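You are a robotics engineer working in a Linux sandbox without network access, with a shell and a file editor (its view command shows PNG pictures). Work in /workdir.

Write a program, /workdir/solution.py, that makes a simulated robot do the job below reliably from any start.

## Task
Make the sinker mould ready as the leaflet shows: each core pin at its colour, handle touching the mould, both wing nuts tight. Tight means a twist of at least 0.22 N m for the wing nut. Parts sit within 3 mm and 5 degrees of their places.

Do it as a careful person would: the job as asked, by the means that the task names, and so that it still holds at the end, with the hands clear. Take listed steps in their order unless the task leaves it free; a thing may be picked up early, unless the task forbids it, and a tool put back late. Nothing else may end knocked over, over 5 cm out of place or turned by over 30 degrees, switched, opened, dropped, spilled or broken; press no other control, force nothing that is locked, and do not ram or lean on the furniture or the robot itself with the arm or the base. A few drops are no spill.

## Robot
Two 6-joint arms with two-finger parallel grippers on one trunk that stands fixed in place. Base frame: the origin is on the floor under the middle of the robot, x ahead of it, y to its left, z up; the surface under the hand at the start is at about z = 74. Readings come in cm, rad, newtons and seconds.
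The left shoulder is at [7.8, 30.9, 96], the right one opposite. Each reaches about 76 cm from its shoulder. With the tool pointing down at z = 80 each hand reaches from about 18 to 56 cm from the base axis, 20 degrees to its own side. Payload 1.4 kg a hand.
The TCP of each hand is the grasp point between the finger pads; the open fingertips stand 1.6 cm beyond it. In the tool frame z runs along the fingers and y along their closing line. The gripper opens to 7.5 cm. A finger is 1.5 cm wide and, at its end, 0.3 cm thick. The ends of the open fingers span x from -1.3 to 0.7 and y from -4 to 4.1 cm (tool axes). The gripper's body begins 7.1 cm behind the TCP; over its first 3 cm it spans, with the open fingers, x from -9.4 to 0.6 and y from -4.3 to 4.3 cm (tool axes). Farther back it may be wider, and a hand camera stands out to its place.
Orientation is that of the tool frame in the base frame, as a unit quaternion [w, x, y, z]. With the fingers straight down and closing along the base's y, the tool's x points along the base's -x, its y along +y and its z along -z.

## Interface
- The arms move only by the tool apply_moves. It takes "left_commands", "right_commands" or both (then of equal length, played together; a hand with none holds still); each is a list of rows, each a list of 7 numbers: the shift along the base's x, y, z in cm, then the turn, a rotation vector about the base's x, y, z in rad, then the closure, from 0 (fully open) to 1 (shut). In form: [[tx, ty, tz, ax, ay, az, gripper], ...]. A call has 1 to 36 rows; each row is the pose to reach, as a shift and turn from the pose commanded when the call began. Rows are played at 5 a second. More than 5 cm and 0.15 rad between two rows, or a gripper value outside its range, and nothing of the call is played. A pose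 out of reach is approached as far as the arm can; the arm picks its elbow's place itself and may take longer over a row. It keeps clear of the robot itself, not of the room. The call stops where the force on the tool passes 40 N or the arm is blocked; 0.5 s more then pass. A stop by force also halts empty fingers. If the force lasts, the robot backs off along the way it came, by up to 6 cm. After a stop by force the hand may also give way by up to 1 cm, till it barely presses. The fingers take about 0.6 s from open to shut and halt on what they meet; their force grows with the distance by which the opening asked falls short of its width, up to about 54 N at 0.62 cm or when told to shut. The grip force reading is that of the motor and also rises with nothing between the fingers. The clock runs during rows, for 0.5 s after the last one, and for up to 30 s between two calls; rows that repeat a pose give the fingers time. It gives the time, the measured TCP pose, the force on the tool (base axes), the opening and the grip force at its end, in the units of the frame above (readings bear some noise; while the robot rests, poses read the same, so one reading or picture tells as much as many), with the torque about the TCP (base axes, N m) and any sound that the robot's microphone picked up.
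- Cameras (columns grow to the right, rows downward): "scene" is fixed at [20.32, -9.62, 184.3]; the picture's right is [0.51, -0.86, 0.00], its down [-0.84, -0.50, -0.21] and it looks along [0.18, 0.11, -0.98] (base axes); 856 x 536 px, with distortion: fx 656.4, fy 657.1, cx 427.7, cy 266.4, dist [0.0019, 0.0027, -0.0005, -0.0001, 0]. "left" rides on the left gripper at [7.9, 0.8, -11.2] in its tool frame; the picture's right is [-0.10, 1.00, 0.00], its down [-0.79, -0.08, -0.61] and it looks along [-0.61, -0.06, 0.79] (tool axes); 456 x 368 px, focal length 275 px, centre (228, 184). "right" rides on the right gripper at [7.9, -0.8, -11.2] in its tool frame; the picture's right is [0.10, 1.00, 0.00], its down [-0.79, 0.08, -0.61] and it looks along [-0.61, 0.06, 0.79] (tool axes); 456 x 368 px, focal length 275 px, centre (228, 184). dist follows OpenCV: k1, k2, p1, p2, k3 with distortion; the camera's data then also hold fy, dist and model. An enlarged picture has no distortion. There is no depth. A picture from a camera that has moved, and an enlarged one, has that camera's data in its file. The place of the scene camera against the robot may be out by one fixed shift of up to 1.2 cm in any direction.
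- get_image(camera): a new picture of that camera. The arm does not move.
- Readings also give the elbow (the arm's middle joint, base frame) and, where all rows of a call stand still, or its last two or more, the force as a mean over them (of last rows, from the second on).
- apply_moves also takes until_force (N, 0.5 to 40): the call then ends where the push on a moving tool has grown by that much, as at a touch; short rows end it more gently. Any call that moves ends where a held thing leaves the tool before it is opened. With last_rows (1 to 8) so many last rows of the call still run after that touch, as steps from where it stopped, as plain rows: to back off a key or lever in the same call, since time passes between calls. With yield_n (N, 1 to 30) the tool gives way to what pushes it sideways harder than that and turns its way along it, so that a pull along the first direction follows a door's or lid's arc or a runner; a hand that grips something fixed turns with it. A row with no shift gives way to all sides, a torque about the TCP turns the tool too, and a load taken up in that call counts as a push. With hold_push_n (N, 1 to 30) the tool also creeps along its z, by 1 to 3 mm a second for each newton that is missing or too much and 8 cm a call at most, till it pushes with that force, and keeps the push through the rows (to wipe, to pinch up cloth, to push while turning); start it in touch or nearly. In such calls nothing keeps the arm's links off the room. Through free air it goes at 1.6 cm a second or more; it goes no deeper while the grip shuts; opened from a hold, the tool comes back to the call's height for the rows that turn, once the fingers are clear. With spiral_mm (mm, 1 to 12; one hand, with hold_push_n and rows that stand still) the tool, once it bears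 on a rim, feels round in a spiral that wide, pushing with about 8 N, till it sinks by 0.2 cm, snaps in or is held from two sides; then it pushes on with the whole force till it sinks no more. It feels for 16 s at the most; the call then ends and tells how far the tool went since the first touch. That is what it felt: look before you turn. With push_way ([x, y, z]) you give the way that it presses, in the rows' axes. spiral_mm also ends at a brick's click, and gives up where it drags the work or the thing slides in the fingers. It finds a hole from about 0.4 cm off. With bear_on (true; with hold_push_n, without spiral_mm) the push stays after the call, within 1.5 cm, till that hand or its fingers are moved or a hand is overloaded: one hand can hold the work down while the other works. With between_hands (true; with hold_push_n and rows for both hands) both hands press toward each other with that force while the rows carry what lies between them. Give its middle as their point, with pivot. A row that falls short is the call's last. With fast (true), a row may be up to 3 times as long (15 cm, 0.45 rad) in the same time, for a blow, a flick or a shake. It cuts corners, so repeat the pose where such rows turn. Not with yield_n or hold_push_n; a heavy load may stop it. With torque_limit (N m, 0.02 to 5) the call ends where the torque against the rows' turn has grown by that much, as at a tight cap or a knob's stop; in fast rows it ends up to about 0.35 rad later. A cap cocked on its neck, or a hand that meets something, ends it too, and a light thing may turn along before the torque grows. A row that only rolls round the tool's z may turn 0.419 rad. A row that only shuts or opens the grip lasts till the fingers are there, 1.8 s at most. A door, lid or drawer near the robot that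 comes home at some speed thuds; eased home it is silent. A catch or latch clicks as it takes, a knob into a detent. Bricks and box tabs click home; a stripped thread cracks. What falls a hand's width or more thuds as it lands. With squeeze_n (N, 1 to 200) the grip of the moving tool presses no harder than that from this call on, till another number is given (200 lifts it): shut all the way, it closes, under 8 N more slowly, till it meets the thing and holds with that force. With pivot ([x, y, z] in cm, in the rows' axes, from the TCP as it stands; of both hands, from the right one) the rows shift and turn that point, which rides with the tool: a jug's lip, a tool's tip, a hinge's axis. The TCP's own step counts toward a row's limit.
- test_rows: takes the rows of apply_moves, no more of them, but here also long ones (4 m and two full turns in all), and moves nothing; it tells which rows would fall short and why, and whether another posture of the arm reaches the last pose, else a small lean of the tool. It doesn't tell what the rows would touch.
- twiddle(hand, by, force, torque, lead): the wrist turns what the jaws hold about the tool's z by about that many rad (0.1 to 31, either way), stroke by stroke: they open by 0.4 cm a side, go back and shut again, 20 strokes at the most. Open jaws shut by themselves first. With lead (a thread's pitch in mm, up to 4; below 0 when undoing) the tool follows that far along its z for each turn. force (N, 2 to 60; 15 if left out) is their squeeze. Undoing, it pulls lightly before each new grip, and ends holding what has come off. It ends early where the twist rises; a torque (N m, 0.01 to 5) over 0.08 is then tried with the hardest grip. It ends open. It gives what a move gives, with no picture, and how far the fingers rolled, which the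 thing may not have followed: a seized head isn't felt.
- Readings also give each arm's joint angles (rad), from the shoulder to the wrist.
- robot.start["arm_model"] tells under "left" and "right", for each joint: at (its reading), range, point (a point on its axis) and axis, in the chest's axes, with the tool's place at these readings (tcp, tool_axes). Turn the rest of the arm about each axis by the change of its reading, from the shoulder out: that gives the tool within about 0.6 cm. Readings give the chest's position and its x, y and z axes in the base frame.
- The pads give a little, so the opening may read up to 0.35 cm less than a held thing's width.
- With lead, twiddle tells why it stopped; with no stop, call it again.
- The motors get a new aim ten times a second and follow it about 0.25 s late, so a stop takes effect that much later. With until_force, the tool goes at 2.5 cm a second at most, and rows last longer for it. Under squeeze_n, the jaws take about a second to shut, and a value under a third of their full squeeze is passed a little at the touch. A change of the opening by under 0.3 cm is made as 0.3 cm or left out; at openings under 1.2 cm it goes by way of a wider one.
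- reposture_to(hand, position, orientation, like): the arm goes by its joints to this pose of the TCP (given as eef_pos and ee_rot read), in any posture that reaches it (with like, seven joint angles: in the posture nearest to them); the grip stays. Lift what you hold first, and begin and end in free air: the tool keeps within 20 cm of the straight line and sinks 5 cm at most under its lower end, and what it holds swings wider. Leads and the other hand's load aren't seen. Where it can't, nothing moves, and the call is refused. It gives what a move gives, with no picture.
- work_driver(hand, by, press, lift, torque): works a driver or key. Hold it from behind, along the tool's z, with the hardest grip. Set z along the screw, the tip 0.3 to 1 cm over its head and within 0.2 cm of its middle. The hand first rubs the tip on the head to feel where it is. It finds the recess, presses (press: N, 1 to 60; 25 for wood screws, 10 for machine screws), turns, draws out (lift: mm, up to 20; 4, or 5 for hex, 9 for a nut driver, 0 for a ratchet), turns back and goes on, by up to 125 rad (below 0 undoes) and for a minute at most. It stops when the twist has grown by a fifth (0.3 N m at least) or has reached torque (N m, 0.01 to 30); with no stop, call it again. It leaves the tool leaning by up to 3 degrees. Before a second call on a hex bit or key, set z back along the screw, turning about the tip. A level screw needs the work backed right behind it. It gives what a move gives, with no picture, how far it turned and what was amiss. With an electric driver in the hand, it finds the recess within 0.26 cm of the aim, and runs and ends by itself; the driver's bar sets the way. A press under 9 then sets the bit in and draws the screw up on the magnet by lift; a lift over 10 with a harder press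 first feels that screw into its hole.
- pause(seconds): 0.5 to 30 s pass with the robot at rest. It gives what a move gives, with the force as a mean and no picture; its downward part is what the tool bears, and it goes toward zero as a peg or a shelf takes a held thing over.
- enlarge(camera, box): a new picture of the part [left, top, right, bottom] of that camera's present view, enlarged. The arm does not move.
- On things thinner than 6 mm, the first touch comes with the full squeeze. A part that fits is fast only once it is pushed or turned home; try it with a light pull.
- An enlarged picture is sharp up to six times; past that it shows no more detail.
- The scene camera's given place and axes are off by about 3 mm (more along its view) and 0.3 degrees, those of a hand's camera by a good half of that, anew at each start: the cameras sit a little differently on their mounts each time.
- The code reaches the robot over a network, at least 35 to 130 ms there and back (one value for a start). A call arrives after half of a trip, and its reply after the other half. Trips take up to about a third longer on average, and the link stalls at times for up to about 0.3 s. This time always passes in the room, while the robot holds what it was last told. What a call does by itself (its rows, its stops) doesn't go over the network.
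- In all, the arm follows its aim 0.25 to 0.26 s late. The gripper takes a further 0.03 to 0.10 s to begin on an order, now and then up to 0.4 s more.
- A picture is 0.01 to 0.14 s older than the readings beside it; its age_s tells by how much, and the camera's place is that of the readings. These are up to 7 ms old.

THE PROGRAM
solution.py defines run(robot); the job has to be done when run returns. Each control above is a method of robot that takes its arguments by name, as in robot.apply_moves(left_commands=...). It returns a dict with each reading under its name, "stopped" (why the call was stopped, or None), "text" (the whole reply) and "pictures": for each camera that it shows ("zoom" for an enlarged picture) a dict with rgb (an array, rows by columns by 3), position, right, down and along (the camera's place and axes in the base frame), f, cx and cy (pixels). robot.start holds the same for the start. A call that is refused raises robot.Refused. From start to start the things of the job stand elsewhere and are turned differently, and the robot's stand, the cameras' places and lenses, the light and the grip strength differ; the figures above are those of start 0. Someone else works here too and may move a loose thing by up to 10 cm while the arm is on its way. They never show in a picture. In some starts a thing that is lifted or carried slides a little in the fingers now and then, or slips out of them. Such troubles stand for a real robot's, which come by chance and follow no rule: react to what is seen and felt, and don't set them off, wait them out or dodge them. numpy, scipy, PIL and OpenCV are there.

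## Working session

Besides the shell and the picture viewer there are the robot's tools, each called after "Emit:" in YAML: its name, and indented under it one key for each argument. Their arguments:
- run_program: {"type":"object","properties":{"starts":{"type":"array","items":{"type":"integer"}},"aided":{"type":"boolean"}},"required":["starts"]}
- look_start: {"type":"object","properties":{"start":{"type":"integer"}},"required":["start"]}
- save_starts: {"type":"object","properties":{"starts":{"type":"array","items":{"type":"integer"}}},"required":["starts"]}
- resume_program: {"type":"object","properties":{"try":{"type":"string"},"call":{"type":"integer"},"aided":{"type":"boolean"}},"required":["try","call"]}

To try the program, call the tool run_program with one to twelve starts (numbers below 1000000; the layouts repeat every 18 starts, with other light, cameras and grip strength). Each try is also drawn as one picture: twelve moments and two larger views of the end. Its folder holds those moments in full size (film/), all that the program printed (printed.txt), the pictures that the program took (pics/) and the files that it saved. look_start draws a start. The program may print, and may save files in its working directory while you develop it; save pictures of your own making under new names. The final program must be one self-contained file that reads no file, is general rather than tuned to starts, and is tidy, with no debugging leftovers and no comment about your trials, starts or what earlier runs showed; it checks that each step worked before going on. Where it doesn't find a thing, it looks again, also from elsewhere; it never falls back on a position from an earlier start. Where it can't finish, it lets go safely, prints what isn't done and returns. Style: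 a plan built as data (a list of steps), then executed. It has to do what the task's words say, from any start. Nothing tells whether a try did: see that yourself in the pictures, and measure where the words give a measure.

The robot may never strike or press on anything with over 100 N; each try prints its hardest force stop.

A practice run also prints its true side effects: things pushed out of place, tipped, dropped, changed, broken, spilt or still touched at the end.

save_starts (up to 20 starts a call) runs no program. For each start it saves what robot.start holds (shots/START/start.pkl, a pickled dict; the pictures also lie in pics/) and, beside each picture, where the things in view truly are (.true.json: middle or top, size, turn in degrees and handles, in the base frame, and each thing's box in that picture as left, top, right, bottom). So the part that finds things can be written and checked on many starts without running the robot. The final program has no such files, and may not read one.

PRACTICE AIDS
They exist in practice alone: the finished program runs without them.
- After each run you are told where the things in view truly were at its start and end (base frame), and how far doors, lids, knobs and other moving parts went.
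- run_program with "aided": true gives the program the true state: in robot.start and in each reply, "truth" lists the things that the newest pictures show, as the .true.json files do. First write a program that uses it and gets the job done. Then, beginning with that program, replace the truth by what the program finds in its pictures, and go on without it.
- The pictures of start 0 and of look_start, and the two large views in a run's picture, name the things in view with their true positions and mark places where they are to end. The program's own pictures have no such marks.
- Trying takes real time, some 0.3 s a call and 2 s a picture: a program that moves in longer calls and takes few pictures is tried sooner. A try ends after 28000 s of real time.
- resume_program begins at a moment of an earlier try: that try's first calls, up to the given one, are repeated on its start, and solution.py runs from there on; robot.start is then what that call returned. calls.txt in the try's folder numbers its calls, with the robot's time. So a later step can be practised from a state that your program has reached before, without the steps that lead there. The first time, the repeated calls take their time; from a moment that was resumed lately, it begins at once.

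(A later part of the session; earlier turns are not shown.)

```bash
cd /workdir/dev; cat p60_find.py p70_parts.py
```

```text
# ---------------------------------------------------------------- finding things

TABLE_COLOUR, WOOD, STEEL, SLATE, PAPER = (110, 75, 55), (195, 160, 105), (150, 150, 150), (55, 62, 68), (220, 215, 200)
TINTS = {'red': unit((2, -1, -1)), 'yellow': unit((5, 2, -7)), 'blue': unit((-5, -1, 6))}


def patch(x, y, z, colour, step=1.6):
    xs, ys = (np.linspace(a, b, max(1, round((b - a) / step))) for a, b in (x, y))
    return [(a, b, z, *colour) for a in xs for b in ys]


def surround(x, y, z):
    """Table top round a rectangle."""
    return sum((patch(a, b, z, TABLE_COLOUR) for a, b in ((x, (y[0], y[0])), (x, (y[1], y[1])), ((x[0], x[0]), y), ((x[1], x[1]), y))), [])


def rim(x, y, z, colour):
    return [(*p[:3], *colour) for p in surround(x, y, z)]


SKETCHES = {
    'mould': patch((-11.5, 11.5), (-1.8, 1.8), 0, STEEL) + patch((-13, 13), (-5, -5), -2, SLATE) + surround((-15.5, 15.5), (-9.5, 6.5), -3)
    + patch((-13, -10), (-7, -6), -2.2, SLATE, 0.7) + patch((10, 13), (-7, -6), -2.2, SLATE, 0.7),
    'pin board': rim((-11, 11), (-8.5, 8.5), BOARD, WOOD) + patch((-9, 9), (4.5, 5), BOARD, WOOD) + surround((-13.3, 13.3), (-11, 11.5), 0),
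    'clamp board': patch((-12.5, 12.5), (-7.5, -1), BOARD, WOOD, 2.2) + patch((-11.8, 11.8), (2.7, 6.3), 3.6, STEEL)
    + surround((-15, 15), (-10, 12), 0),
    'leaflet': [(x, *(up * SHEET)[1:], *(PAPER if abs(x) < 21 and up > 0 else TABLE_COLOUR))
                for up in (-1.5, 1.5, 4) for x in (*range(-20, 21, 4), -22.5, 22.5, -24, 24)],
    'top': patch((-11.8, 11.8), (-1.8, 1.8), TOP_THICK, STEEL) + surround((-14.5, 14.5), (-4.8, 4.8), TOP_THICK)}


def tone(rgb):
    """Brightness and two hues, on scales that the light does not change."""
    r, g, b = np.moveaxis(np.log(np.asarray(rgb, np.float32) + 12), -1, 0)
    return np.stack([0.5 * g, b - r, g - r], -1)


def sketch_search(view, hidden, sketch, z, allowed, swing=40):
    """The score and the likeliest place of a large thing, by a sketch of its colours.

    allowed(x, y) tells where it may be, and it is turned from square by up to swing degrees."""
    sketch, step = np.array(sketch, float), 0.8
    want, layers, margin = tone(sketch[:, 3:]), {}, int(np.hypot(*sketch.T[:2]).max() / step) + 2
    xs, ys = (np.arange(a - margin * step, b + margin * step, step) for a, b in ((19, 88), (-65, 65)))
    want -= want.mean(0)
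    for level in np.unique(sketch[:, 2]):
        u = view.project(np.stack(np.broadcast_arrays(xs[:, None], ys, z + level), -1))
        shown = view.inside(u) * (cv2.remap(hidden, u.astype(np.float32), None, cv2.INTER_NEAREST) == 0)
        seen = tone(cv2.blur(view.sample(u)[..., :3], (2, 2))) * shown[..., None]
        layers[level] = np.dstack([seen, (seen ** 2).sum(-1), shown]).astype(np.float32)
    found, room = [], allowed(xs[margin:-margin, None], ys[margin:-margin])
    for yaw in np.radians(np.arange(-swing, swing + 1, 4) - 90):
        cells = np.round(apply(flat(0, 0, 0, yaw), sketch[:, :3])[:, :2] / step).astype(int) + margin
        total = both = 0
        for (i, j), level, colour in zip(cells, sketch[:, 2], want):
            part = layers[level][i:len(xs) - 2 * margin + i, j:len(ys) - 2 * margin + j]
            total, both = total + part, both + np.dstack([part[..., :3] @ colour, part[..., 4:] * colour])
        n = np.maximum(total[..., 4], 1)
        together = both[..., 0] - (total[..., :3] * both[..., 1:]).sum(-1) / n
        score = (2 * together - 0.6 * (total[..., 3] - (total[..., :3] ** 2).sum(-1) / n)) / (want ** 2).sum()
        i, j = np.unravel_index(np.where(room, score, -9).argmax(), score.shape)
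        found.append((float(score[i, j]), flat(xs[i + margin], ys[j + margin], z, yaw)))
    return max(found, key=lambda f: f[0])


def silhouette(view, shape, T, scale=1.0):
    """A mask of where the shape shows."""
    mask = np.zeros((view.size[::-1] * scale).astype(int), np.uint8)
    for solid in shape.solids:
        X = apply(inv(view.camera) @ T, solid.points)
        u = np.clip(view.centre + view.f * X[:, :2] / np.maximum(X[:, 2:], 0.3), -1e4, 1e4)
        cv2.fillConvexPoly(mask, cv2.convexHull(np.int32((u * scale - 0.5) * 8)), 1, cv2.LINE_8, 3)
    return mask


class Fixture:
    """Something that stands flat on the table, and whose place is part of the belief."""

    def __init__(self, belief, name, shape, z):
        self.belief, self.name, self.shape, self.z = belief, name, shape, z
        self.found = self.closed = False
        self.place = belief.add(np.zeros(3), [20, 20, 0.5])

    @property
    def T(self):
        x, y, yaw = self.belief.x[self.place]
        return flat(x, y, self.z, yaw)

    def forget(self, T, sigma=vec(10, 10, 0.3)):
        """Starts afresh from a rough place."""
        self.belief.fade(self.place, 0, sigma)
        self.belief.x[self.place] = T[0, 3], T[1, 3], yaw_of(T)

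    def appearance(self, arm, assumed):
        """Where it should appear to the arm's camera, if that is drawn at an assumed frame; and its slope."""
        camera, A = arm.camera_slope()
        T, shift = self.T, assumed @ inv(camera)
        A = -carried(T[:3, 3] - camera[:3, 3]) @ A
        A[[0, 1, 5], range(self.place.start, self.place.stop)] = 1
        return shift @ T, turned_by(shift) @ A

    def doubt(self, arm, point):
        """How unsure the camera's pose against this fixture is, as the spread of a thing at a point."""
        T, A = self.appearance(arm, arm.camera())
        A = carried(point - T[:3, 3]) @ A
        return A @ self.belief.P @ A.T + spread_of(0.04, 0.2)

    def measure(self, arm, views, others):
        """The best fit in pictures that the arm took from where it is, or None. The search widens while the fit is poor."""
        camera = arm.camera()
        views = [view.moved(camera) for view in views]
        T, A = self.appearance(arm, camera)
        spread = A @ self.belief.P @ A.T + spread_of(0.03, 0.1)
        shape, others = (CLOSED_MOULD, [other for other in others if other[0] is not TOP]) if self.closed else (self.shape, others)
        E = edges(views[0], shape, T, others)
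        if len(E) < 40:
            return None

        def search(reach, turn, spread):
            start = slide(views[0], shape, T @ flat(0, 0, 0, rad(turn)), reach, others, max(1.0, reach / 16))[0]
            start = fit(views[:1], shape, T, spread, others, (8, 6, 4, 3), start).T
            return fit(views, shape, T, spread, others, (4, 3, 2), start)

        J = motion(views[0], T, E)
        doubt = math.sqrt(((J @ spread) * J).sum(1).mean())
        best = fit(views, shape, T, spread, others, (4, 3, 2)) if doubt < 2 else None
        if best is None or best.quality < 0.7:
            second = search(np.clip(3 * doubt, 8, 24), 0, spread + spread_of(0.1, 0.2))
            best = second if best is None or second.quality > best.quality + 0.03 else best
        if (doubt > 4 or best.quality < 0.65) and len(E) > 120:
            wide = [search(reach, turn, spread + spread_of(2, 3)) for reach in (24, 64) for turn in (0, 5, -5)]
            best = max([best] + [f for f in wide if f.quality > 0.85], key=lambda f: f.count * f.quality)
        return best if best.quality > (0.8 if doubt > 4 else 0.55) else None

    def accept(self, arm, fitted):
        """Takes a fit into the belief, which gives way if the fit is far from all that it held likely."""
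        camera = arm.camera()
        T, A = self.appearance(arm, camera)
        miss, spread = gap(fitted.T, T), A @ self.belief.P @ A.T + spread_of(0.12, 0.4)
        if miss @ np.linalg.solve(np.eye(6) + fitted.information @ spread, fitted.information @ miss) > 30:
            self.belief.loosen(arm.offset, rad(1.5))
            self.belief.loosen(self.place, vec(norm(miss[:3]), norm(miss[:3]), norm(miss[3:])))
        self.belief.update(lambda: self.appearance(arm, camera), fitted)
        self.found = True


def spots(view, hidden, look):
    """Small patches of a look, as (strength, pixel)."""
    feature = np.clip(view.feature(look) + 60, 0, 255)
    feature = cv2.GaussianBlur(feature, (0, 0), 1.2) - np.maximum(cv2.medianBlur(feature.astype(np.uint8), 31), 60)
    peaks = np.argwhere((feature >= cv2.dilate(feature, np.ones((13, 13)))) & (feature > 24) & (hidden == 0))
    return [(float(feature[i, j]), vec(j + 0.5, i + 0.5)) for i, j in peaks]


def rings(view, hidden):
    """Grey rings of a washer's size, as (strength, pixel)."""
    found, step, margin = [], 0.18, 8
    for z in (TABLE + 1.2, TABLE + 4.2):
        pixels = view.project(np.stack(np.broadcast_arrays(np.arange(20, 82, step)[:, None], np.arange(-70, 70, step), z), -1))
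        shown = view.inside(pixels) & (cv2.remap(hidden, pixels.astype(np.float32), None, cv2.INTER_NEAREST) == 0)
        colours = tone(view.sample(pixels)[..., :3])
        slopes, score = np.gradient(colours, axis=(0, 1)), 0
        for angle in np.arange(16) * math.pi / 8:
            c, s = math.cos(angle), math.sin(angle)
            across, along = (np.linalg.norm(slopes[0] * a + slopes[1] * b, axis=-1) for a, b in ((c, s), (-s, c)))
            edge = np.clip((across - along) / 0.03, -0.5, 1) * shown
            for r, layer in ((1.08, edge), (0.44, 0.5 * edge), (0.76, np.clip(2 * colours[..., 1] + 0.4, -1, 0))):
                score = score + np.roll(layer, (-round(c * r / step), -round(s * r / step)), (0, 1)) / 16
        peaks = np.argwhere((score >= cv2.dilate(score, np.ones((2 * margin, 2 * margin)))) & (score > 0.7))
        found += [(float(score[i, j]) ** 6, pixels[i, j]) for i, j in peaks]
    return found


def stripes(view, hidden, z):
    """Frames in which the top may lie at about a height, going by the orange streaks that show."""
    feature = np.clip(view.feature(ORANGE) + 60, 0, 255).astype(np.uint8)
    streaks = (feature > cv2.medianBlur(feature, 25) + 18.0) & (hidden == 0)
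    count, labels, stats, _ = cv2.connectedComponentsWithStats(streaks.astype(np.uint8))
    found = []
    for label in (i for i in range(1, count) if norm(stats[i, 2:4]) > 40):
        P = view.on_level(np.argwhere(labels == label)[:, ::-1] + 0.5, z + 0.9)[:, :2]
        _, spans, (along, _) = np.linalg.svd(P - P.mean(0), full_matrices=False)
        along = along * np.sign(np.cross(np.r_[along, 0], np.r_[P.mean(0) - view.camera[:2, 3], 0])[2])
        ends = np.sort((P - P.mean(0)) @ along)[[0, -1]]
        if 7 < ends[1] - ends[0] < 24 and spans[0] > 8 * spans[1]:
            start = flat(*P.mean(0), z, math.atan2(along[1], along[0]))
            found += [start @ frame((x, 2.8, 0)) for x in {round(x) for x in (ends[0] + 9, ends[1] - 9)}]
    return found


def match(view, hidden, shape, look, poses, reach):
    """(score, pose) for each pose, shifted across the view by up to reach cm to where the shape suits best."""
    eye = view.camera[:3, 3]
    depth = float((poses[0][:3, 3] - eye) @ view.camera[:3, 2])
    if look is ANY:
        return [slide(view, shape, T, reach * view.f / depth, step=2.0)[::-1] for T in poses]
    scale = min(1.0, 9 * depth / view.f)
    pad = int(9 * reach)
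    feature = view.feature(look)
    feature = cv2.resize((feature - np.median(feature)) * (hidden == 0), tuple((view.size * scale).astype(int)), interpolation=cv2.INTER_AREA)
    feature = np.pad(np.clip(feature, 0, 0.6 * feature.max()), pad)
    ranked = []
    for T in poses:
        mask = silhouette(view, shape, T, scale)
        if mask.any():
            x, y, w, h = cv2.boundingRect(cv2.dilate(mask, np.ones((9, 9))))
            window = feature[y:y + h + 2 * pad, x:x + w + 2 * pad]
            covered = cv2.matchTemplate(window, mask[y:y + h, x:x + w].astype(np.float32), cv2.TM_CCORR)
            _, score, _, (i, j) = cv2.minMaxLoc(covered)
            shift = view.camera[:3, :2] @ vec(i - pad, j - pad) * depth / view.f / scale
            ranked.append((score / math.sqrt(mask.sum()), frame(T[:3, 3] + shift, T)))
    return sorted(ranked, key=lambda r: -r[0])


def paint_at(view, points, least=0.2):
    """The colour at these points, whatever black or white is mixed in; None if it is less than so strong."""
    pixels = view.project(points)
    shown = view.inside(pixels)
    colour = shown @ view.sample(pixels[None])[0, :, :3]
    name = max(TINTS, key=lambda name: TINTS[name] @ colour)
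    return name if shown.mean() > 0.35 and TINTS[name] @ colour > least * colour.mean() else None
# ---------------------------------------------------------------- loose parts and how to hold them

FLIP = frame(R=rot(EX * math.pi))
SPINS = [frame(R=rot(EZ * a)) for a in np.radians(np.arange(0, 360, 15))]
HUB, TIPS = 1.66, 4.12
PAINTS = {'red': vec(1, -1.5, 0.5, 0, 0), 'yellow': BRASS, 'blue': vec(-1, 0, 1, 0, 0)}

# A pinch: the point between the pads and the closing direction in the part's frame, the width there,
# the depths to which the fingertips may pass that point, and a cost.
Pinch = namedtuple('Pinch', 'point closing width depths cost')
# A kind of part. alike are the turns that leave it the same. rests are its poses on a level surface, the one in
# which it is fitted first; it finds its way to them from as far off as sway (degrees). leans are other poses.
# It is fitted with one of its pinches; the makeshifts only serve to bring it to the table.
Kind = namedtuple('Kind', 'name shape look mass alike rests sway pinches makeshifts leans', defaults=[[], []])


def all_round(point, width, depths):
    return [Pinch(vec(*point), S[:3, 1], width, depths, 0) for S in SPINS]


def resting(shape, tilt, roll=0.0):
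    """The shape's pose on a level surface at z = 0, tipped about its x axis and rolled about its z (degrees)."""
    R = rot(EX * rad(tilt)) @ rot(EZ * rad(roll))
    return frame((0, 0, -(shape.points @ R[2]).min()), R)


def top_pinches():
    pinches = []
    for slant in np.radians([0, 8, -8, 14, -14, 19, -19, 24, -24, 29, -29, 34, -34]):
        c, s = math.cos(slant), abs(math.sin(slant))
        depth = abs(2.8 * s - 0.7 * c) + 0.5 if slant else 0.55
        cost = 0.6 + 3 * abs(abs(slant) - rad(14)) if slant else 0
        pinches += across((0, 0, 0.7), rot(EX * slant)[:, 1], 5.6 * c + 1.4 * s, (depth,), cost)
    return pinches


def across(point, closing, width, depths, cost):
    """A pinch, with the hand either way round."""
    return [Pinch(vec(*point), way * closing, width, depths, cost) for way in (-1, 1)]


def nut_kind():
    hub = [pinch for a in (0, 12, -12, 24, -24) for pinch in across((0, 0, 0.65), rot(EZ * rad(a))[:, 1], HUB, (0.55,), abs(a) / 60)]
    tips = [pinch for a in (0, 8, -8) for pinch in across((0, 0, 1.27), rot(EZ * rad(a))[:, 0], TIPS, (0.9, 0.65, 0.42), 1 + abs(a) / 10)]
    wings = [pinch for x in (-1.75, 1.75) for pinch in across((x, 0, 1.4), EY, 0.32, (0.6,), 3)]
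    rests = [resting(NUT, *turns) for turns in ((0, 0), (90, 0), (90, 20), (90, -20), (128, 0))]
    leans = [resting(NUT, tilt, roll) for tilt in (22, 45, 68, 110, 150, 180) for roll in range(0, 180, 30)]
    return Kind('nut', NUT, BRASS, 0.02, SPINS[::12], rests, 28, hub, tips + wings + across((0, 0, 0.54), EZ, 1.08, (0.5,), 3), leans)


SPOOL = SPINS + [FLIP @ spin for spin in SPINS]
KINDS = {
    'dowel': Kind('dowel', DOWEL, BRASS, 0.02, SPOOL, [resting(DOWEL, 0), resting(DOWEL, 90)], 8,
                  all_round((0, 0, 0.85), 1.0, (0.7, 0.42)) + all_round((0, 0, -0.85), 1.0, (0.7, 0.42)), across((0, 0, 0), EZ, 2.8, (0.42,), 3)),
    'washer': Kind('washer', WASHER, ANY, 0.01, SPOOL, [resting(WASHER, 0)], 20, all_round((0, 0, 0), 2.2, (0.6, 0.42, 0.2))),
    'nut': nut_kind(),
    'top': Kind('top', TOP, GREY, 0.54, SPINS[:1], [resting(TOP, 0)], 0, top_pinches()),
    **{colour + ' pin': Kind('pin', shape, PAINTS[colour], 0.01, SPINS, [resting(shape, 93)], 4, all_round((0, 0, -1.35), 1.44, (0.65, 0.45)))
       for colour, shape in PINS.items()}}

# The spans of close-ups. That of the washer is wide enough for the two edges of its chamfer to merge.
CLOSE_UPS = {name: 10 if name == 'washer' else 2 * kind.shape.radius + 2.5 for name, kind in KINDS.items()}
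STOCK = {name: 1 if name == 'top' else 2 for name in KINDS}


class Part:
    """A loose thing. Its pose is kept against a fixture's, so that it follows corrections of that."""

    def __init__(self, name, anchor, T, spread):
        self.name, self.kind, self.shape, self.home = name, KINDS[name], KINDS[name].shape, False
        self.put(anchor, T, spread)

    def put(self, anchor, T, spread):
        self.anchor, self.local, self.spread = anchor, inv(anchor.T) @ T, spread

    @property
    def T(self):
        return self.anchor.T @ self.local

    def middle(self):
        return apply(self.T, self.shape.solids[0].middle)


Sighting = namedtuple('Sighting', 'T spread quality count')


def sight(view, others, shape, T, spread, reach=0.0):
    """Fits a part in a view, looking for it up to reach cm to the side."""
    start = None
    if reach:
        pixels = reach * view.f / norm(T[:3, 3] - view.camera[:3, 3])
        start = slide(view, shape, T, pixels, others, max(1.0, pixels / 16))[0]
    fitted = fit([view], shape, T, spread, others, (10, 6, 4, 3, 3), start, 0.4 if shape.radius < 10 else 0.05)
    return Sighting(fitted.T, np.linalg.inv(np.linalg.inv(spread) + fitted.information), fitted.quality, fitted.count)


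def righting(kind, rest, T):
    """The least turn that tips a part from its pose T into a pose of rest."""
    ups = np.array([T[:3, :3] @ alike[:3, :3] @ rest[2, :3] for alike in kind.alike])
    return rotvec(turn_between(ups[ups[:, 2].argmax()], EZ))


def standing(shape, R, spot):
    """The shape, turned so, with its lowest point at the height of a spot and its middle over it."""
    return frame(spot - np.r_[R[:2, :3] @ shape.solids[0].middle, (shape.points @ R[2, :3]).min()], R)


def at_rest(kind, rest, T, spot):
    """The pose in which a part comes to rest at a spot from its pose T."""
    return standing(kind.shape, rot(righting(kind, rest, T)) @ T[:3, :3], spot)


def likely_poses(kind, at):
    """Poses in which a part may lie with its middle over a point of a level surface."""
    return [standing(kind.shape, spin @ rest, at) for rest in kind.rests + kind.leans
            for spin in SPINS[:1 if abs(rest[2, 2]) > 0.99 and kind.alike is SPOOL else None]]


def tool_for(point, closing, lean, depth):
    """The tool frame that holds a point between the pads, leaning about the closing direction.

    The lowest corner of the fingertips passes the point by depth."""
    down = unit(closing * closing[2] - EZ)
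    z = rot(-closing * lean) @ down
    s, c = abs(math.sin(lean)), math.cos(lean)
    x = max(0.0, FINGER_FRONT - depth / (s + c)) * min(1.0, abs(lean) / rad(20))
    in_tool = vec(math.copysign(x, lean), 0, FINGER[0, 0] - (depth - (FINGER_FRONT - x) * s) / c)
    R = np.array([np.cross(closing, z), closing, z]).T
    return frame(point - R @ in_tool, R)


def way_out(T):
    """The steepest way up that leads along the fingers' faces."""
    return unit(EZ - T[:3, 1] * T[2, 1])


def strain(arm, T):
    """How awkward a tool frame is for the arm; infinite where it can't take it."""
    q = inverse(arm.hand, T)[0]
    if q[2] < rad(-62):
        return math.inf
    q = q - arm.error()
    if (q < LOWEST + 0.05).any() or (q > HIGHEST - 0.02).any() or q[2] < rad(-55):
        return math.inf
    return (max(0, -25 - deg(q[2])) / 17) ** 2 + (tilt_of(T @ FLIP) / rad(35)) ** 2 + (q[5] / rad(110)) ** 4 + (q[4] / rad(50)) ** 2


def clearance(T, width, things, floor=TABLE):
    """The least distance of the hand from the table and from (shape, frame) pairs."""
    skin = gripper_skin(round(width, 1))
    P = apply(T, skin[:, :3])
    least = P[:, 2] - floor
    low = P[:, 2] < TABLE + 9
    for shape, at in things:
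        if norm(at[:3, 3] - T[:3, 3]) < shape.radius + 16:
            least[low] = np.minimum(least[low], shape.distances(at, P[low]))
    return float((least - skin[:, 3]).min())


def crowding(T, width, things, spare):
    """The cost of the hand's nearness to things, and the opening to use: the widest that has as much room."""
    options = []
    for extra in spare:
        opening = min(width + extra, JAWS)
        room = clearance(T, opening, things)
        options.append((math.inf if room < -0.04 else 3 * max(0.0, 0.4 - room) + 0.4 * (spare[0] - extra), opening))
        if room > 0.4:
            break
    return min(options)


Move = namedtuple('Move', 'cost arm pick width opening goal release')
HOVER = 3.5


def placings(arm, held, goals, width, things):
    """The best of the (frame, cost) goals for a part held so (its frame in the tool's): cost, goal, opening to let go."""
    ranked = []
    for i, (goal, cost) in enumerate(goals):
        T = goal @ inv(held)
        cost += strain(arm, T) + max(0.0, deg(tilt_of(T @ FLIP)) - 38) / 3 if T[2, 2] < -0.55 else math.inf
        if cost < math.inf and strain(arm, shifted(T, 0.6 * HOVER * EZ)) < math.inf:
            ranked.append((cost, i, T))
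    best = (math.inf, None, None)
    for cost, i, T in sorted(ranked, key=lambda r: r[:2]):
        if cost >= best[0]:
            break
        crowd, opening = crowding(T, width, things, (1.4, 0.8))
        middle = goals[i][0][:3, 3]
        sightline = middle + np.outer(np.arange(2, 6, 0.4), unit(apply(T, arm.eye()[:3, 3]) - middle))
        crowd += 2 * max(0.0, 0.6 - min(shape.distances(at, sightline).min() for shape, at in things))
        if cost + crowd < best[0]:
            best = (cost + crowd, goals[i][0], opening)
    return best


def blindness(arm, held):
    """The cost of holding the top so that it hides the mould's front from the hand's camera."""
    _, y, z = apply(inv(held), arm.eye()[:3, 3])
    return 15 * max(0.0, (y + 2.8) / (z - TOP_THICK) - 0.3)


def best_move(arms, kind, pose, goals, things, bound=math.inf, firm=False):
    """The cheapest way for one of the arms to take a part from its pose to a goal.

    goals gives the (frame, cost) pairs for a way of holding the part."""
    picks = []
    for pinch in kind.pinches + kind.makeshifts * (not firm):
        closing = pose[:3, :3] @ pinch.closing
        if abs(closing[2]) > 0.65:
            continue
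        for lean in np.radians([-42, -35, -25, -12, 0, 8, 16, 24, 30, 36, 42, 46]):
            for rank, depth in enumerate(pinch.depths):
                T = tool_for(apply(pose, pinch.point), closing, lean, depth)
                for arm in arms:
                    cost = strain(arm, T) + pinch.cost + 0.5 * rank
                    if cost < bound and T[2, 2] < -0.6:
                        picks.append((cost, len(picks), arm, T, pinch))
    best, known = None, {}
    for cost, _, arm, T, pinch in sorted(picks, key=lambda p: p[:2]):
        if cost >= bound:
            break
        held = inv(T) @ pose
        key = (arm.hand, pinch.width, *np.round(held[:3, :3] if kind.name == 'top' else held[:3, 2], 2).ravel(), *np.round(held[:3, 3], 1))
        if key not in known:
            known[key] = placings(arm, held, goals(held), pinch.width, things), held
        cost += known[key][0][0] + (blindness(arm, held) if firm and kind.name == 'top' else 0)
        if cost >= bound or strain(arm, shifted(T, HOVER * way_out(T))) == math.inf:
            continue
        if clearance(T, pinch.width + 0.2, [(kind.shape, pose)], 0) < -0.02:
            continue
        crowd, opening = crowding(T, pinch.width, things, (2.4, 1.7, 1.1))
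        if cost + crowd < bound:
            (_, goal, release), like = known[key]
            bound = cost + crowd
            best = Move(bound, arm, T, pinch.width, opening, goal @ inv(like) @ held, release)
    return best


def set_downs(kind, rest, spot, seat, held):
    """The (frame, cost) goals from which a part that is held so comes to a rest at a spot, the liker its seat the better."""
    tip, goals = righting(kind, rest, DOWN @ held[:3, :3]), []
    for sway in {min(norm(tip), rad(kind.sway) * share) for share in (0, 0.5, 1)}:
        R = rot(tip - unit(tip) * sway) @ DOWN @ held[:3, :3]
        for spin in SPINS:
            pose = standing(kind.shape, spin[:3, :3] @ R, spot)
            axis = 0 if kind.name == 'top' else 2
            askew = 1 - pose[:3, axis] @ seat[:3, axis] if kind.name in ('top', 'pin') else 0
            goals.append((pose, 4 * askew + 1.2 * (sway / rad(kind.sway + 1)) ** 2))
    return goals


Route = namedtuple('Route', 'cost move stop')
STOP = 4.0


def best_route(arms, kind, pose, seats, spots, things, stops, bound=math.inf):
    """The cheapest way to one of the (frame, cost) seats with up to so many stops on the table: its cost and first move,
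    and the pose in which the part lies after that if it is a stop."""
    move = best_move(arms, kind, pose, lambda held: seats, things, bound, firm=True)
    best = move and Route(move.cost, move, None)
    for spot in spots if 0 < stops <= len(kind.rests) else []:
        bound, rest = best.cost if best else bound, kind.rests[stops - 1]
        move = best_move(arms, kind, pose, functools.partial(set_downs, kind, rest, spot, seats[0][0]), things, bound - STOP - 1)
        if move:
            stop = at_rest(kind, rest, move.goal, spot)
            onward = best_route(arms, kind, stop, seats, spots, things, stops - 1, bound - STOP - move.cost)
            best = Route(move.cost + STOP + onward.cost, move, stop) if onward else best
    return best
```

```bash
cd /workdir/dev; cat p80_work.py
```

```text
# ---------------------------------------------------------------- looking at the bench

SURVEY = ((44, 20, 99, -15, 15), (44, 40, 99, 10, 15), (36, 42, 98, 15, 3), (37, 16, 98, -25, 3))
LOOK_AGAIN = ((50, 30, 97, 0, 22), (44, 8, 95, -35, 20), (38, 50, 97, 35, 10), (28, 28, 95, 0, 0), (28, 8, 93, -45, 0))
PARK = (27, 48, 97, 30, 5)
TRAVEL = 87.0


class OutOfSight(Trouble):
    """No camera can be brought to look at a place."""


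class Bench:
    """The arms, and what is known of the things before them."""

    def __init__(self, robot):
        self.robot, self.belief = robot, Belief()
        self.arms = {hand: Arm(robot, self.belief, hand) for hand in SIDE}
        self.mould = Fixture(self.belief, 'mould', MOULD, TABLE + BLOCK)
        self.pin_board = Fixture(self.belief, 'pin board', PIN_BOARD, TABLE)
        self.clamp_board = Fixture(self.belief, 'clamp board', CLAMP_BOARD, TABLE)
        self.fixtures = (self.mould, self.pin_board, self.clamp_board)
        self.parts, self.active, self.holding, self.held = [], None, None, None
        self.last_seen, self.origins, self.leaflet = vec(45, 0, TABLE), {}, flat(85, 0, TABLE, -math.pi / 2)

    def things(self, but=None):
        """(shape, frame) of all that is known, bar one thing and what is in the hand."""
        known = [f for f in self.fixtures if f.found] + [p for p in self.parts if p is not self.holding]
        return [(thing.shape, thing.T) for thing in known if thing is not but]

    def obstacles(self, but=None):
        return self.things(but) + [(LEAFLET, self.leaflet)]

    def in_view(self, arm, but=None):
        """All that may hide a thing from the arm's camera."""
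        carried_along = [(self.holding.shape, arm.tool() @ self.held)] if self.holding not in (None, but) else []
        return [arm.gripper()] + carried_along + self.things(but)

    def first_solid(self, points, but=None):
        """The first of the points that lies in the table or in one of the large things."""
        inside = [shape.distances(T, points) <= 0 for shape, T in self.things(but) if shape.radius > 10]
        return points[np.any(inside + [points[:, 2] <= TABLE], axis=0).argmax()]

    def floor_under(self, point, but=None):
        """The height of the surface under a point."""
        column = np.outer(np.arange(TABLE + 4.625, TABLE - 0.1, -0.05), EZ) + point * (1, 1, 0)
        return float(np.median([self.first_solid(column + 0.6 * S[:3, 0], but)[2] for S in SPINS[::5]])) + 0.025

    def nearest_fixture(self, point):
        return min((f for f in self.fixtures if f.found), key=lambda f: norm(f.T[:3, 3] - point))

    # Getting about.

    def raised(self, arm, T):
        """T at travelling height, drawn in toward the shoulder as far as it has to be. A heavy thing is kept low and near."""
        heavy, inward = arm.payload > HEAVY, (shoulder(arm.hand) - T[:3, 3]) * (1, 1, 0)
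        T = shifted(T, max(0.0, TRAVEL - 2 * heavy - T[2, 3]) * EZ)
        for d in np.array([0, 0.7, 1.5, 2.5, 4]) + heavy * np.clip(norm(inward) - 48, 0, 5):
            if strain(arm, shifted(T, d * unit(inward))) < math.inf:
                return shifted(T, d * unit(inward))
        return T

    def park(self, arm):
        arm.swing_to(self.raised(arm, arm.tool()), posed(arm.hand, *PARK))
        if self.active is arm:
            self.active = None

    def travel(self, arm, T):
        """Brings the arm to T over everything, once the other arm is out of the way."""
        if self.active not in (None, arm):
            self.park(self.active)
        self.active = arm
        start = arm.tool()
        way = gap(T, start)
        near = norm(way[:2]) < 1.5 and norm(way[3:]) < 0.2
        via = [self.raised(arm, end) for end in (start, T) if end[2, 3] < TRAVEL - (3 if arm.payload > HEAVY else 0.5) and not near]
        arm.swing_to(*via, T)

    def vantage(self, arm, point, distance, bearing=0.0):
        """A tool frame from which the camera has a clear view of a point, turned by about bearing degrees."""
        to = point - shoulder(arm.hand)
        options = []
        for turn, lean, far in itertools.product((0, 20, -20), (0, 10, 20, 30, 40), (0, 3, 7, 12)):
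            R = rot(EZ * (math.atan2(to[1], to[0]) + rad(bearing + turn))) @ rot(-EY * rad(lean)) @ DOWN
            T = frame(point - R @ (arm.eye()[:3, 3] + (distance + far) * vec(-0.35, 0, 0.94)), R)
            if T[2, 3] > TABLE + 9.5:
                options.append((strain(arm, T) + far / 4 + abs(turn) / 20, len(options), T))
        for cost, _, T in sorted(options, key=lambda option: option[:2]):
            if cost < math.inf and clearance(T, arm.width, self.obstacles()) > 1:
                return cost, T
        return math.inf, None

    def go_and_see(self, point, distance, bearing=0.0, arm=None):
        """Takes a picture of a point with the arm that does it best, and returns that arm."""
        options = [(*self.vantage(a, point, distance, bearing), a) for a in ([arm] if arm else self.arms.values())]
        cost, T, arm = min(options, key=lambda option: option[0] + (option[2] is not self.active))
        if cost == math.inf:
            raise OutOfSight('no view of %s' % np.round(point))
        self.travel(arm, T)
        self.look(arm)
        return arm

    # Fixtures.

    def look(self, arm, close=None):
        """Takes a picture, and corrects the belief by the fixtures in it. Tells which of them it saw.

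        close is a point and a size for an enlarged picture as well."""
        views = [arm.picture()] + ([arm.zoom(*close)] if close else [])
        arm.views, seen = views, []
        for fixture in sorted(self.fixtures, key=lambda f: norm(f.T[:3, 3] - arm.tool()[:3, 3])):
            if fixture.found and (not seen or arm.tool()[2, 3] > TRAVEL):
                fitted = fixture.measure(arm, views, self.in_view(arm, fixture))
                if fitted:
                    fixture.accept(arm, fitted)
                    seen.append(fixture)
        return seen

    def overview(self, arm):
        """The arm's last picture, with a mask of what the hand hides."""
        view = arm.wide.moved(arm.camera())
        return view, cv2.dilate(silhouette(view, *arm.gripper()), np.ones((7, 7)))

    def survey(self, arm, poses):
        """Overviews from above."""
        pictures = []
        for pose in poses:
            self.travel(arm, posed(arm.hand, *pose))
            self.look(arm)
            arm.check_mount(arm.wide)
            pictures.append(self.overview(arm))
        return pictures

    def sweeps(self, near):
        """Sets of overviews, taken as they are asked for: first round a point, then of the whole bench."""
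        with contextlib.suppress(OutOfSight):
            yield [self.overview(self.go_and_see(near, 32, bearing)) for bearing in (30, -30)]
        for poses in (SURVEY, LOOK_AGAIN):
            for arm in sorted(self.arms.values(), key=lambda a: -SIDE[a.hand] * near[1]):
                yield self.survey(arm, poses)

    def locate(self, fixture, arm, pictures):
        """Finds a fixture in the pictures and makes sure of it from nearer by."""
        taken = [f.T for f in self.fixtures if f.found and f is not fixture]

        def free(x, y):
            return functools.reduce(np.logical_and, [np.hypot(x - T[0, 3], y - T[1, 3]) > 18 for T in taken], x > 32)

        guesses = [sketch_search(view, hidden, SKETCHES[fixture.name], fixture.z, free) for view, hidden in pictures]
        for _, guess in sorted(guesses, key=lambda g: -g[0])[:3]:
            fixture.found = False
            T = self.vantage(arm, guess[:3, 3], 36)[1]
            if T is None:
                continue
            self.travel(arm, T)
            view = arm.picture()
            guess = sketch_search(*self.overview(arm), SKETCHES[fixture.name], fixture.z, free)[1]
            fits = []
            for turn in (0, 4, -4, 8, -8):
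                fixture.forget(guess @ flat(0, 0, 0, rad(turn)))
                fits.append(fixture.measure(arm, [view], self.in_view(arm, fixture)))
            fitted = max(filter(None, fits), key=lambda f: f.quality * math.sqrt(f.count), default=None)
            if fitted and fitted.count > 90:
                fixture.forget(fitted.T)
                fixture.accept(arm, fitted)
                return True
        return False

    def find(self, arm, *fixtures):
        """Searches for fixtures with this arm, and with the other and from other sides if need be."""
        for poses in (SURVEY, LOOK_AGAIN):
            for seeker in sorted(self.arms.values(), key=lambda a: a is not arm):
                pictures = self.survey(seeker, poses)
                for fixture in fixtures:
                    if not fixture.found and self.locate(fixture, seeker, pictures):
                        self.calibrate(seeker, fixture)
                if all(fixture.found for fixture in fixtures):
                    return
        raise Trouble('the %s could not be found' % next(f.name for f in fixtures if not f.found))

    def calibrate(self, arm, fixture):
        """Looks at a fixture from several sides."""
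        for x, distance, bearing in ((0, 30, 40), (6, 19, 0), (0, 26, -40), (-6, 19, 10)):
            with contextlib.suppress(OutOfSight):
                self.go_and_see(apply(fixture.T, (x, 0, 0)), distance, bearing, arm)

    def find_leaflet(self):
        """Finds the leaflet that stands behind the mould, so that the hands keep off it."""
        self.leaflet = self.mould.T @ frame((0, 15, -BLOCK))
        for bearing in (0, 25, -25):
            arm = self.go_and_see(apply(self.mould.T, (0, 9, 0)), 40, bearing)
            view, hidden = self.overview(arm)
            T = sketch_search(view, hidden, SKETCHES['leaflet'], TABLE, lambda x, y: (x > self.mould.T[0, 3]) & (abs(y) < 40))[1]
            seen = sight(view, self.in_view(arm), LEAFLET, T, spread_of((1.5, 1.5, 0.2), (0.3, 0.3, 4)), 1.5)
            if seen.quality > 0.6 and seen.count > 50:
                self.leaflet = seen.T
                return

    def check_fixtures(self, fixtures):
        """Searches anew for those of the fixtures that do not show where they were."""
        for fixture in fixtures:
            looks = (self.go_and_see(fixture.T[:3, 3], 32, bearing) for bearing in (0, 30, -30))
            if not fixture.found or not any(fixture.measure(arm, arm.views, self.in_view(arm, fixture)) for arm in looks):
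                fixture.found = False
                self.find(self.active, fixture)

    # Loose parts.

    def add_part(self, name, T, spread):
        self.parts.append(Part(name, self.nearest_fixture(T[:3, 3]), T, spread))
        return self.parts[-1]

    def settled(self, part, seen):
        """The sighting, put right by the surface that the part rests on if it lies in a pose of rest."""
        T, floor = seen.T, self.floor_under(apply(seen.T, part.shape.solids[0].middle), part)
        for rest in part.kind.rests:
            tip = righting(part.kind, rest, T)
            miss = vec(floor + rest[2, 3] - T[2, 3], tip[0], tip[1])
            S = seen.spread[2:5, 2:5] + np.diag([0.12, rad(2), rad(2)]) ** 2
            if miss @ np.linalg.solve(S, miss) < 12:
                gain = seen.spread[:, 2:5] @ np.linalg.inv(S)
                return seen._replace(T=nudge(T, gain @ miss), spread=seen.spread - gain @ seen.spread[2:5])
        return seen

    def close_up(self, arm, part):
        view = arm.zoom(part.middle(), CLOSE_UPS[part.name]) if part.shape.radius < 10 else arm.wide.moved(arm.camera())
        return view, self.in_view(arm, part)

    def observe(self, arm, part, reach=0.7):
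        """Corrects a part's pose from where the arm last looked. Tells whether the part is there."""
        view, others = self.close_up(arm, part)
        spread = part.spread + part.anchor.doubt(arm, part.middle())
        seen = sight(view, others, part.shape, part.T, spread, reach)
        if seen.quality < 0.75:
            wider = sight(view, others, part.shape, part.T, spread + spread_of(0.4, 2), reach + 0.7)
            seen = wider if wider.quality > seen.quality + 0.12 else seen
        if seen.quality < 0.55 or seen.count < 20:
            return False
        part.put(part.anchor, *self.settled(part, seen)[:2])
        return True

    def decoys(self, view, look):
        """A mask of where known things show that may pass for a part with this look."""
        known = [(LEAFLET, self.leaflet), (LABELS, self.mould.T)] + [(STRIPE, part.T) for part in self.parts if part.name == 'top']
        known = known[:1 if look is ANY else None] + [(part.shape, part.T) for part in self.parts if part.kind.look is look]
        width = 2 * round(0.45 * view.f / (view.camera[2, 3] - TABLE)) + 1
        return cv2.dilate(np.max([silhouette(view, shape, T) for shape, T in known], axis=0), np.ones((width, width)))

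    def has_room(self, shape, T):
        """Whether a part can lie so, for the table, the labels and the other parts."""
        core = shape.solids[0]
        others = [(part.shape, part.T) for part in self.parts] + [(LABELS, self.mould.T)]
        room = min(other.distances(at, apply(T, core.middle[None]))[0] for other, at in others)
        return room > -0.5 * core.distance(core.middle) and apply(T, shape.points)[:, 2].min() > TABLE - 1

    def leads(self, pictures, name, near):
        """Points of surfaces over which a part of this name may show, bar known things; the most promising first."""
        found, look = [], KINDS[name].look
        for view, hidden in pictures:
            hidden = hidden | self.decoys(view, look)
            if name == 'top':
                sketched = sketch_search(view, hidden | silhouette(view, MOULD, self.mould.T), SKETCHES['top'], TABLE, lambda x, y: x > 20, 90)
                guesses = [sketched] + [(0.8, T) for T in stripes(view, hidden, TABLE + 1)]
                marks = [(score, view.project(T[:3, 3] + TOP_THICK * EZ)) for score, T in guesses]
            else:
                marks = rings(view, hidden) if name == 'washer' else spots(view, hidden, look)
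            for strength, pixel in marks:
                ray = view.on_level(pixel, TABLE + 0.8) - view.camera[:3, 3]
                point = self.first_solid(view.camera[:3, 3] - 0.8 * EZ + np.outer(np.linspace(0.5, 1.01, 120), ray))
                if 20 < point[0] < 82 and abs(point[1]) < 72:
                    found.append((strength / (1 + norm((point - near)[:2]) / 30), point))
        points = [part.middle() for part in self.parts if part.kind.look is look]
        known = len(points)
        for _, point in sorted(found, key=lambda f: -f[0]):
            if all(norm((point - other)[:2]) > (2 if i < known else 3) for i, other in enumerate(points)):
                points.append(point)
        return points[known:]

    def guesses(self, arm, point, names):
        """A view round a point of a surface, and the likeliest (name, pose) of a part that lies there."""
        if names == ['top']:
            view, hidden = self.overview(arm)
            T = sketch_search(view, hidden, SKETCHES['top'], point[2], lambda x, y: np.hypot(x - point[0], y - point[1]) < 10, 90)[1]
            poses = [T @ flat(x, 0, 0, turn) for x in (0, 3, -3) for turn in (0, math.pi)]
            tips = [frame((0, -2.8, 0.9), rot(EX * rad(angle))) @ frame((0, 2.8, -0.9)) for angle in (0, 22, -22)]
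            poses += [T @ tip for z in (0.5, 3, 5.5) for T in stripes(view, hidden, TABLE + z) for tip in tips if norm((T[:3, 3] - point)[:2]) < 13]
            return view, [('top', T) for T in poses]
        view = arm.zoom(point + 0.8 * EZ, max(CLOSE_UPS[name] for name in names) + 2)
        look = KINDS[names[0]].look
        hidden = self.decoys(view, look)
        ranked = [(score, name, T) for name in names
                  for score, T in match(view, hidden, KINDS[name].shape, look, likely_poses(KINDS[name], point), 2.2)[:8]]
        return view, [(name, T) for _, name, T in sorted(ranked, key=lambda r: -r[0])]

    def recognise(self, point, names):
        """Looks at a place from two sides, and gives the part of one of these names that lies there, or None."""
        arm, views, guesses, large = None, [], [], names == ['top']
        for bearing in (28, -28):
            if guesses and not large:
                point = apply(guesses[0][1], KINDS[guesses[0][0]].shape.solids[0].middle)
            point = vec(*point[:2], self.floor_under(point))
            arm = self.go_and_see(point, 34 if large else 18, bearing, arm)
            view, likely = self.guesses(arm, point, names)
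            guesses += [(name, T, len(views)) for name, T in likely]
            views.append((view, self.in_view(arm)))
        best, found = 0.0, None
        for name, T, first in guesses:
            shape, seen, fits = KINDS[name].shape, Sighting(T, spread_of((1.0, 1.0, 1.0 if large else 0.5), 15), 0, 0), []
            for turn, reach in enumerate((1.3 if large else 0.2, 1.3, 1.0, 1.0)):
                seen = sight(*views[(first + turn) % 2], shape, seen.T, seen.spread + spread_of(0.15, 0.5), reach)
                fits.append(seen)
            score, count = fits[2].quality * fits[3].quality, fits[2].count + fits[3].count
            likely = score > 0.5 and count > 400 if large else score > 0.3
            if likely and score * math.sqrt(count) > best and self.has_room(shape, seen.T):
                best, found = score * math.sqrt(count), (name, seen)
        if found is None:
            return None
        part = self.add_part(found[0], found[1].T, found[1].spread)
        part.put(part.anchor, *self.settled(part, found[1])[:2])
        return part

    def loose(self, name):
        return [part for part in self.parts if part.name == name and not part.home]

    def missing(self, name):
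        return STOCK[name] - sum(part.name == name for part in self.parts)

    def hunt(self, name, near, count):
        """Searches the bench, beginning near a point, for so many more parts of this name."""
        look, left = KINDS[name].look, self.missing(name) - count
        for pictures in self.sweeps(near) if count else ():
            for point in self.leads(pictures, name, near)[:4]:
                if all(norm((point - p.middle())[:2]) > 2 for p in self.parts if p.kind.look is look):
                    with contextlib.suppress(OutOfSight):
                        self.recognise(point, [other for other in KINDS if KINDS[other].look is look and self.missing(other)])
                if self.missing(name) <= left:
                    return

    def refind(self, part):
        """Forgets a part's pose, and looks for it afresh: where it was, then all round."""
        self.parts.remove(part)
        self.last_seen = part.middle()
        with contextlib.suppress(OutOfSight):
            if self.recognise(self.last_seen, [part.name]):
                return
        self.hunt(part.name, self.last_seen, 1)

    def expect(self, arm, name, T, spread):
        """The part, if it shows where it is kept."""
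        part = self.add_part(name, T, spread)
        if not self.observe(arm, part):
            self.parts.remove(part)

    def stock_pins(self):
        board = self.pin_board
        for slots in (SLOTS[:3], SLOTS[3:]):
            arm = self.go_and_see(board.T[:3, :3] @ vec(slots[1][0, 3], -2, 2) + board.T[:3, 3], 24, arm=self.arms['left'])
            for slot in slots:
                handle = apply(board.T @ slot, np.outer(np.linspace(-2.5, -0.6, 9), EZ))
                colour = paint_at(arm.wide.moved(arm.camera()), handle)
                if colour:
                    self.expect(arm, colour + ' pin', board.T @ slot, spread_of((0.1, 0.3, 0.1), 2, board.T))
        arm = self.go_and_see(apply(board.T, (0, 6, 2)), 22, arm=self.arms['left'])
        for at in HOLDERS:
            self.expect(arm, 'dowel', board.T @ frame(at + 1.4 * EZ), spread_of((0.08, 0.08, 0.03), 2))

    def stock_clamps(self):
        board = self.clamp_board
        arm = self.go_and_see(apply(board.T, (-3, 1, 2)), 30, arm=self.arms['right'])
        self.expect(arm, 'top', board.T @ TOP_REST, spread_of((0.4, 0.4, 0.1), (0.5, 0.5, 2)))
        for at in WASHER_PEGS:
            self.expect(arm, 'washer', board.T @ frame(at), spread_of(0.1, 1))

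    def read_labels(self):
        """The colour of each groove's label."""
        for bearing in (0, 25, -25):
            arm = self.go_and_see(apply(self.mould.T, (0, -5, -2)), 26, bearing)
            face = np.array([(x, y, 0) for x in np.linspace(-1.1, 1.1, 9) for y in (-0.55, -0.3, 0, 0.3)])
            colours = [paint_at(arm.wide.moved(arm.camera()), apply(self.mould.T, label_place(i) + face), 0.05) for i in range(6)]
            if all(colours.count(colour) == STOCK[colour + ' pin'] for colour in TINTS):
                return colours
        raise Trouble('the labels could not be read')

    def take_stock(self):
        """Finds the fixtures and the parts, and gives the labels' colours."""
        left, right = self.arms['left'], self.arms['right']
        self.parts = []
        for arm in (left, right):
            arm.resync()
            self.park(arm)
        self.find(right, self.mould, self.clamp_board)
        self.find_leaflet()
        colours = self.read_labels()
        self.stock_clamps()
        self.find(left, self.pin_board)
        self.calibrate(left, self.mould)
        self.origins = {fixture.name: fixture.T for fixture in self.fixtures}
        self.stock_pins()
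        for name, kind in KINDS.items():
            self.hunt(name, (self.pin_board if kind.name in ('dowel', 'pin') else self.clamp_board).T[:3, 3], self.missing(name))
        return colours
```

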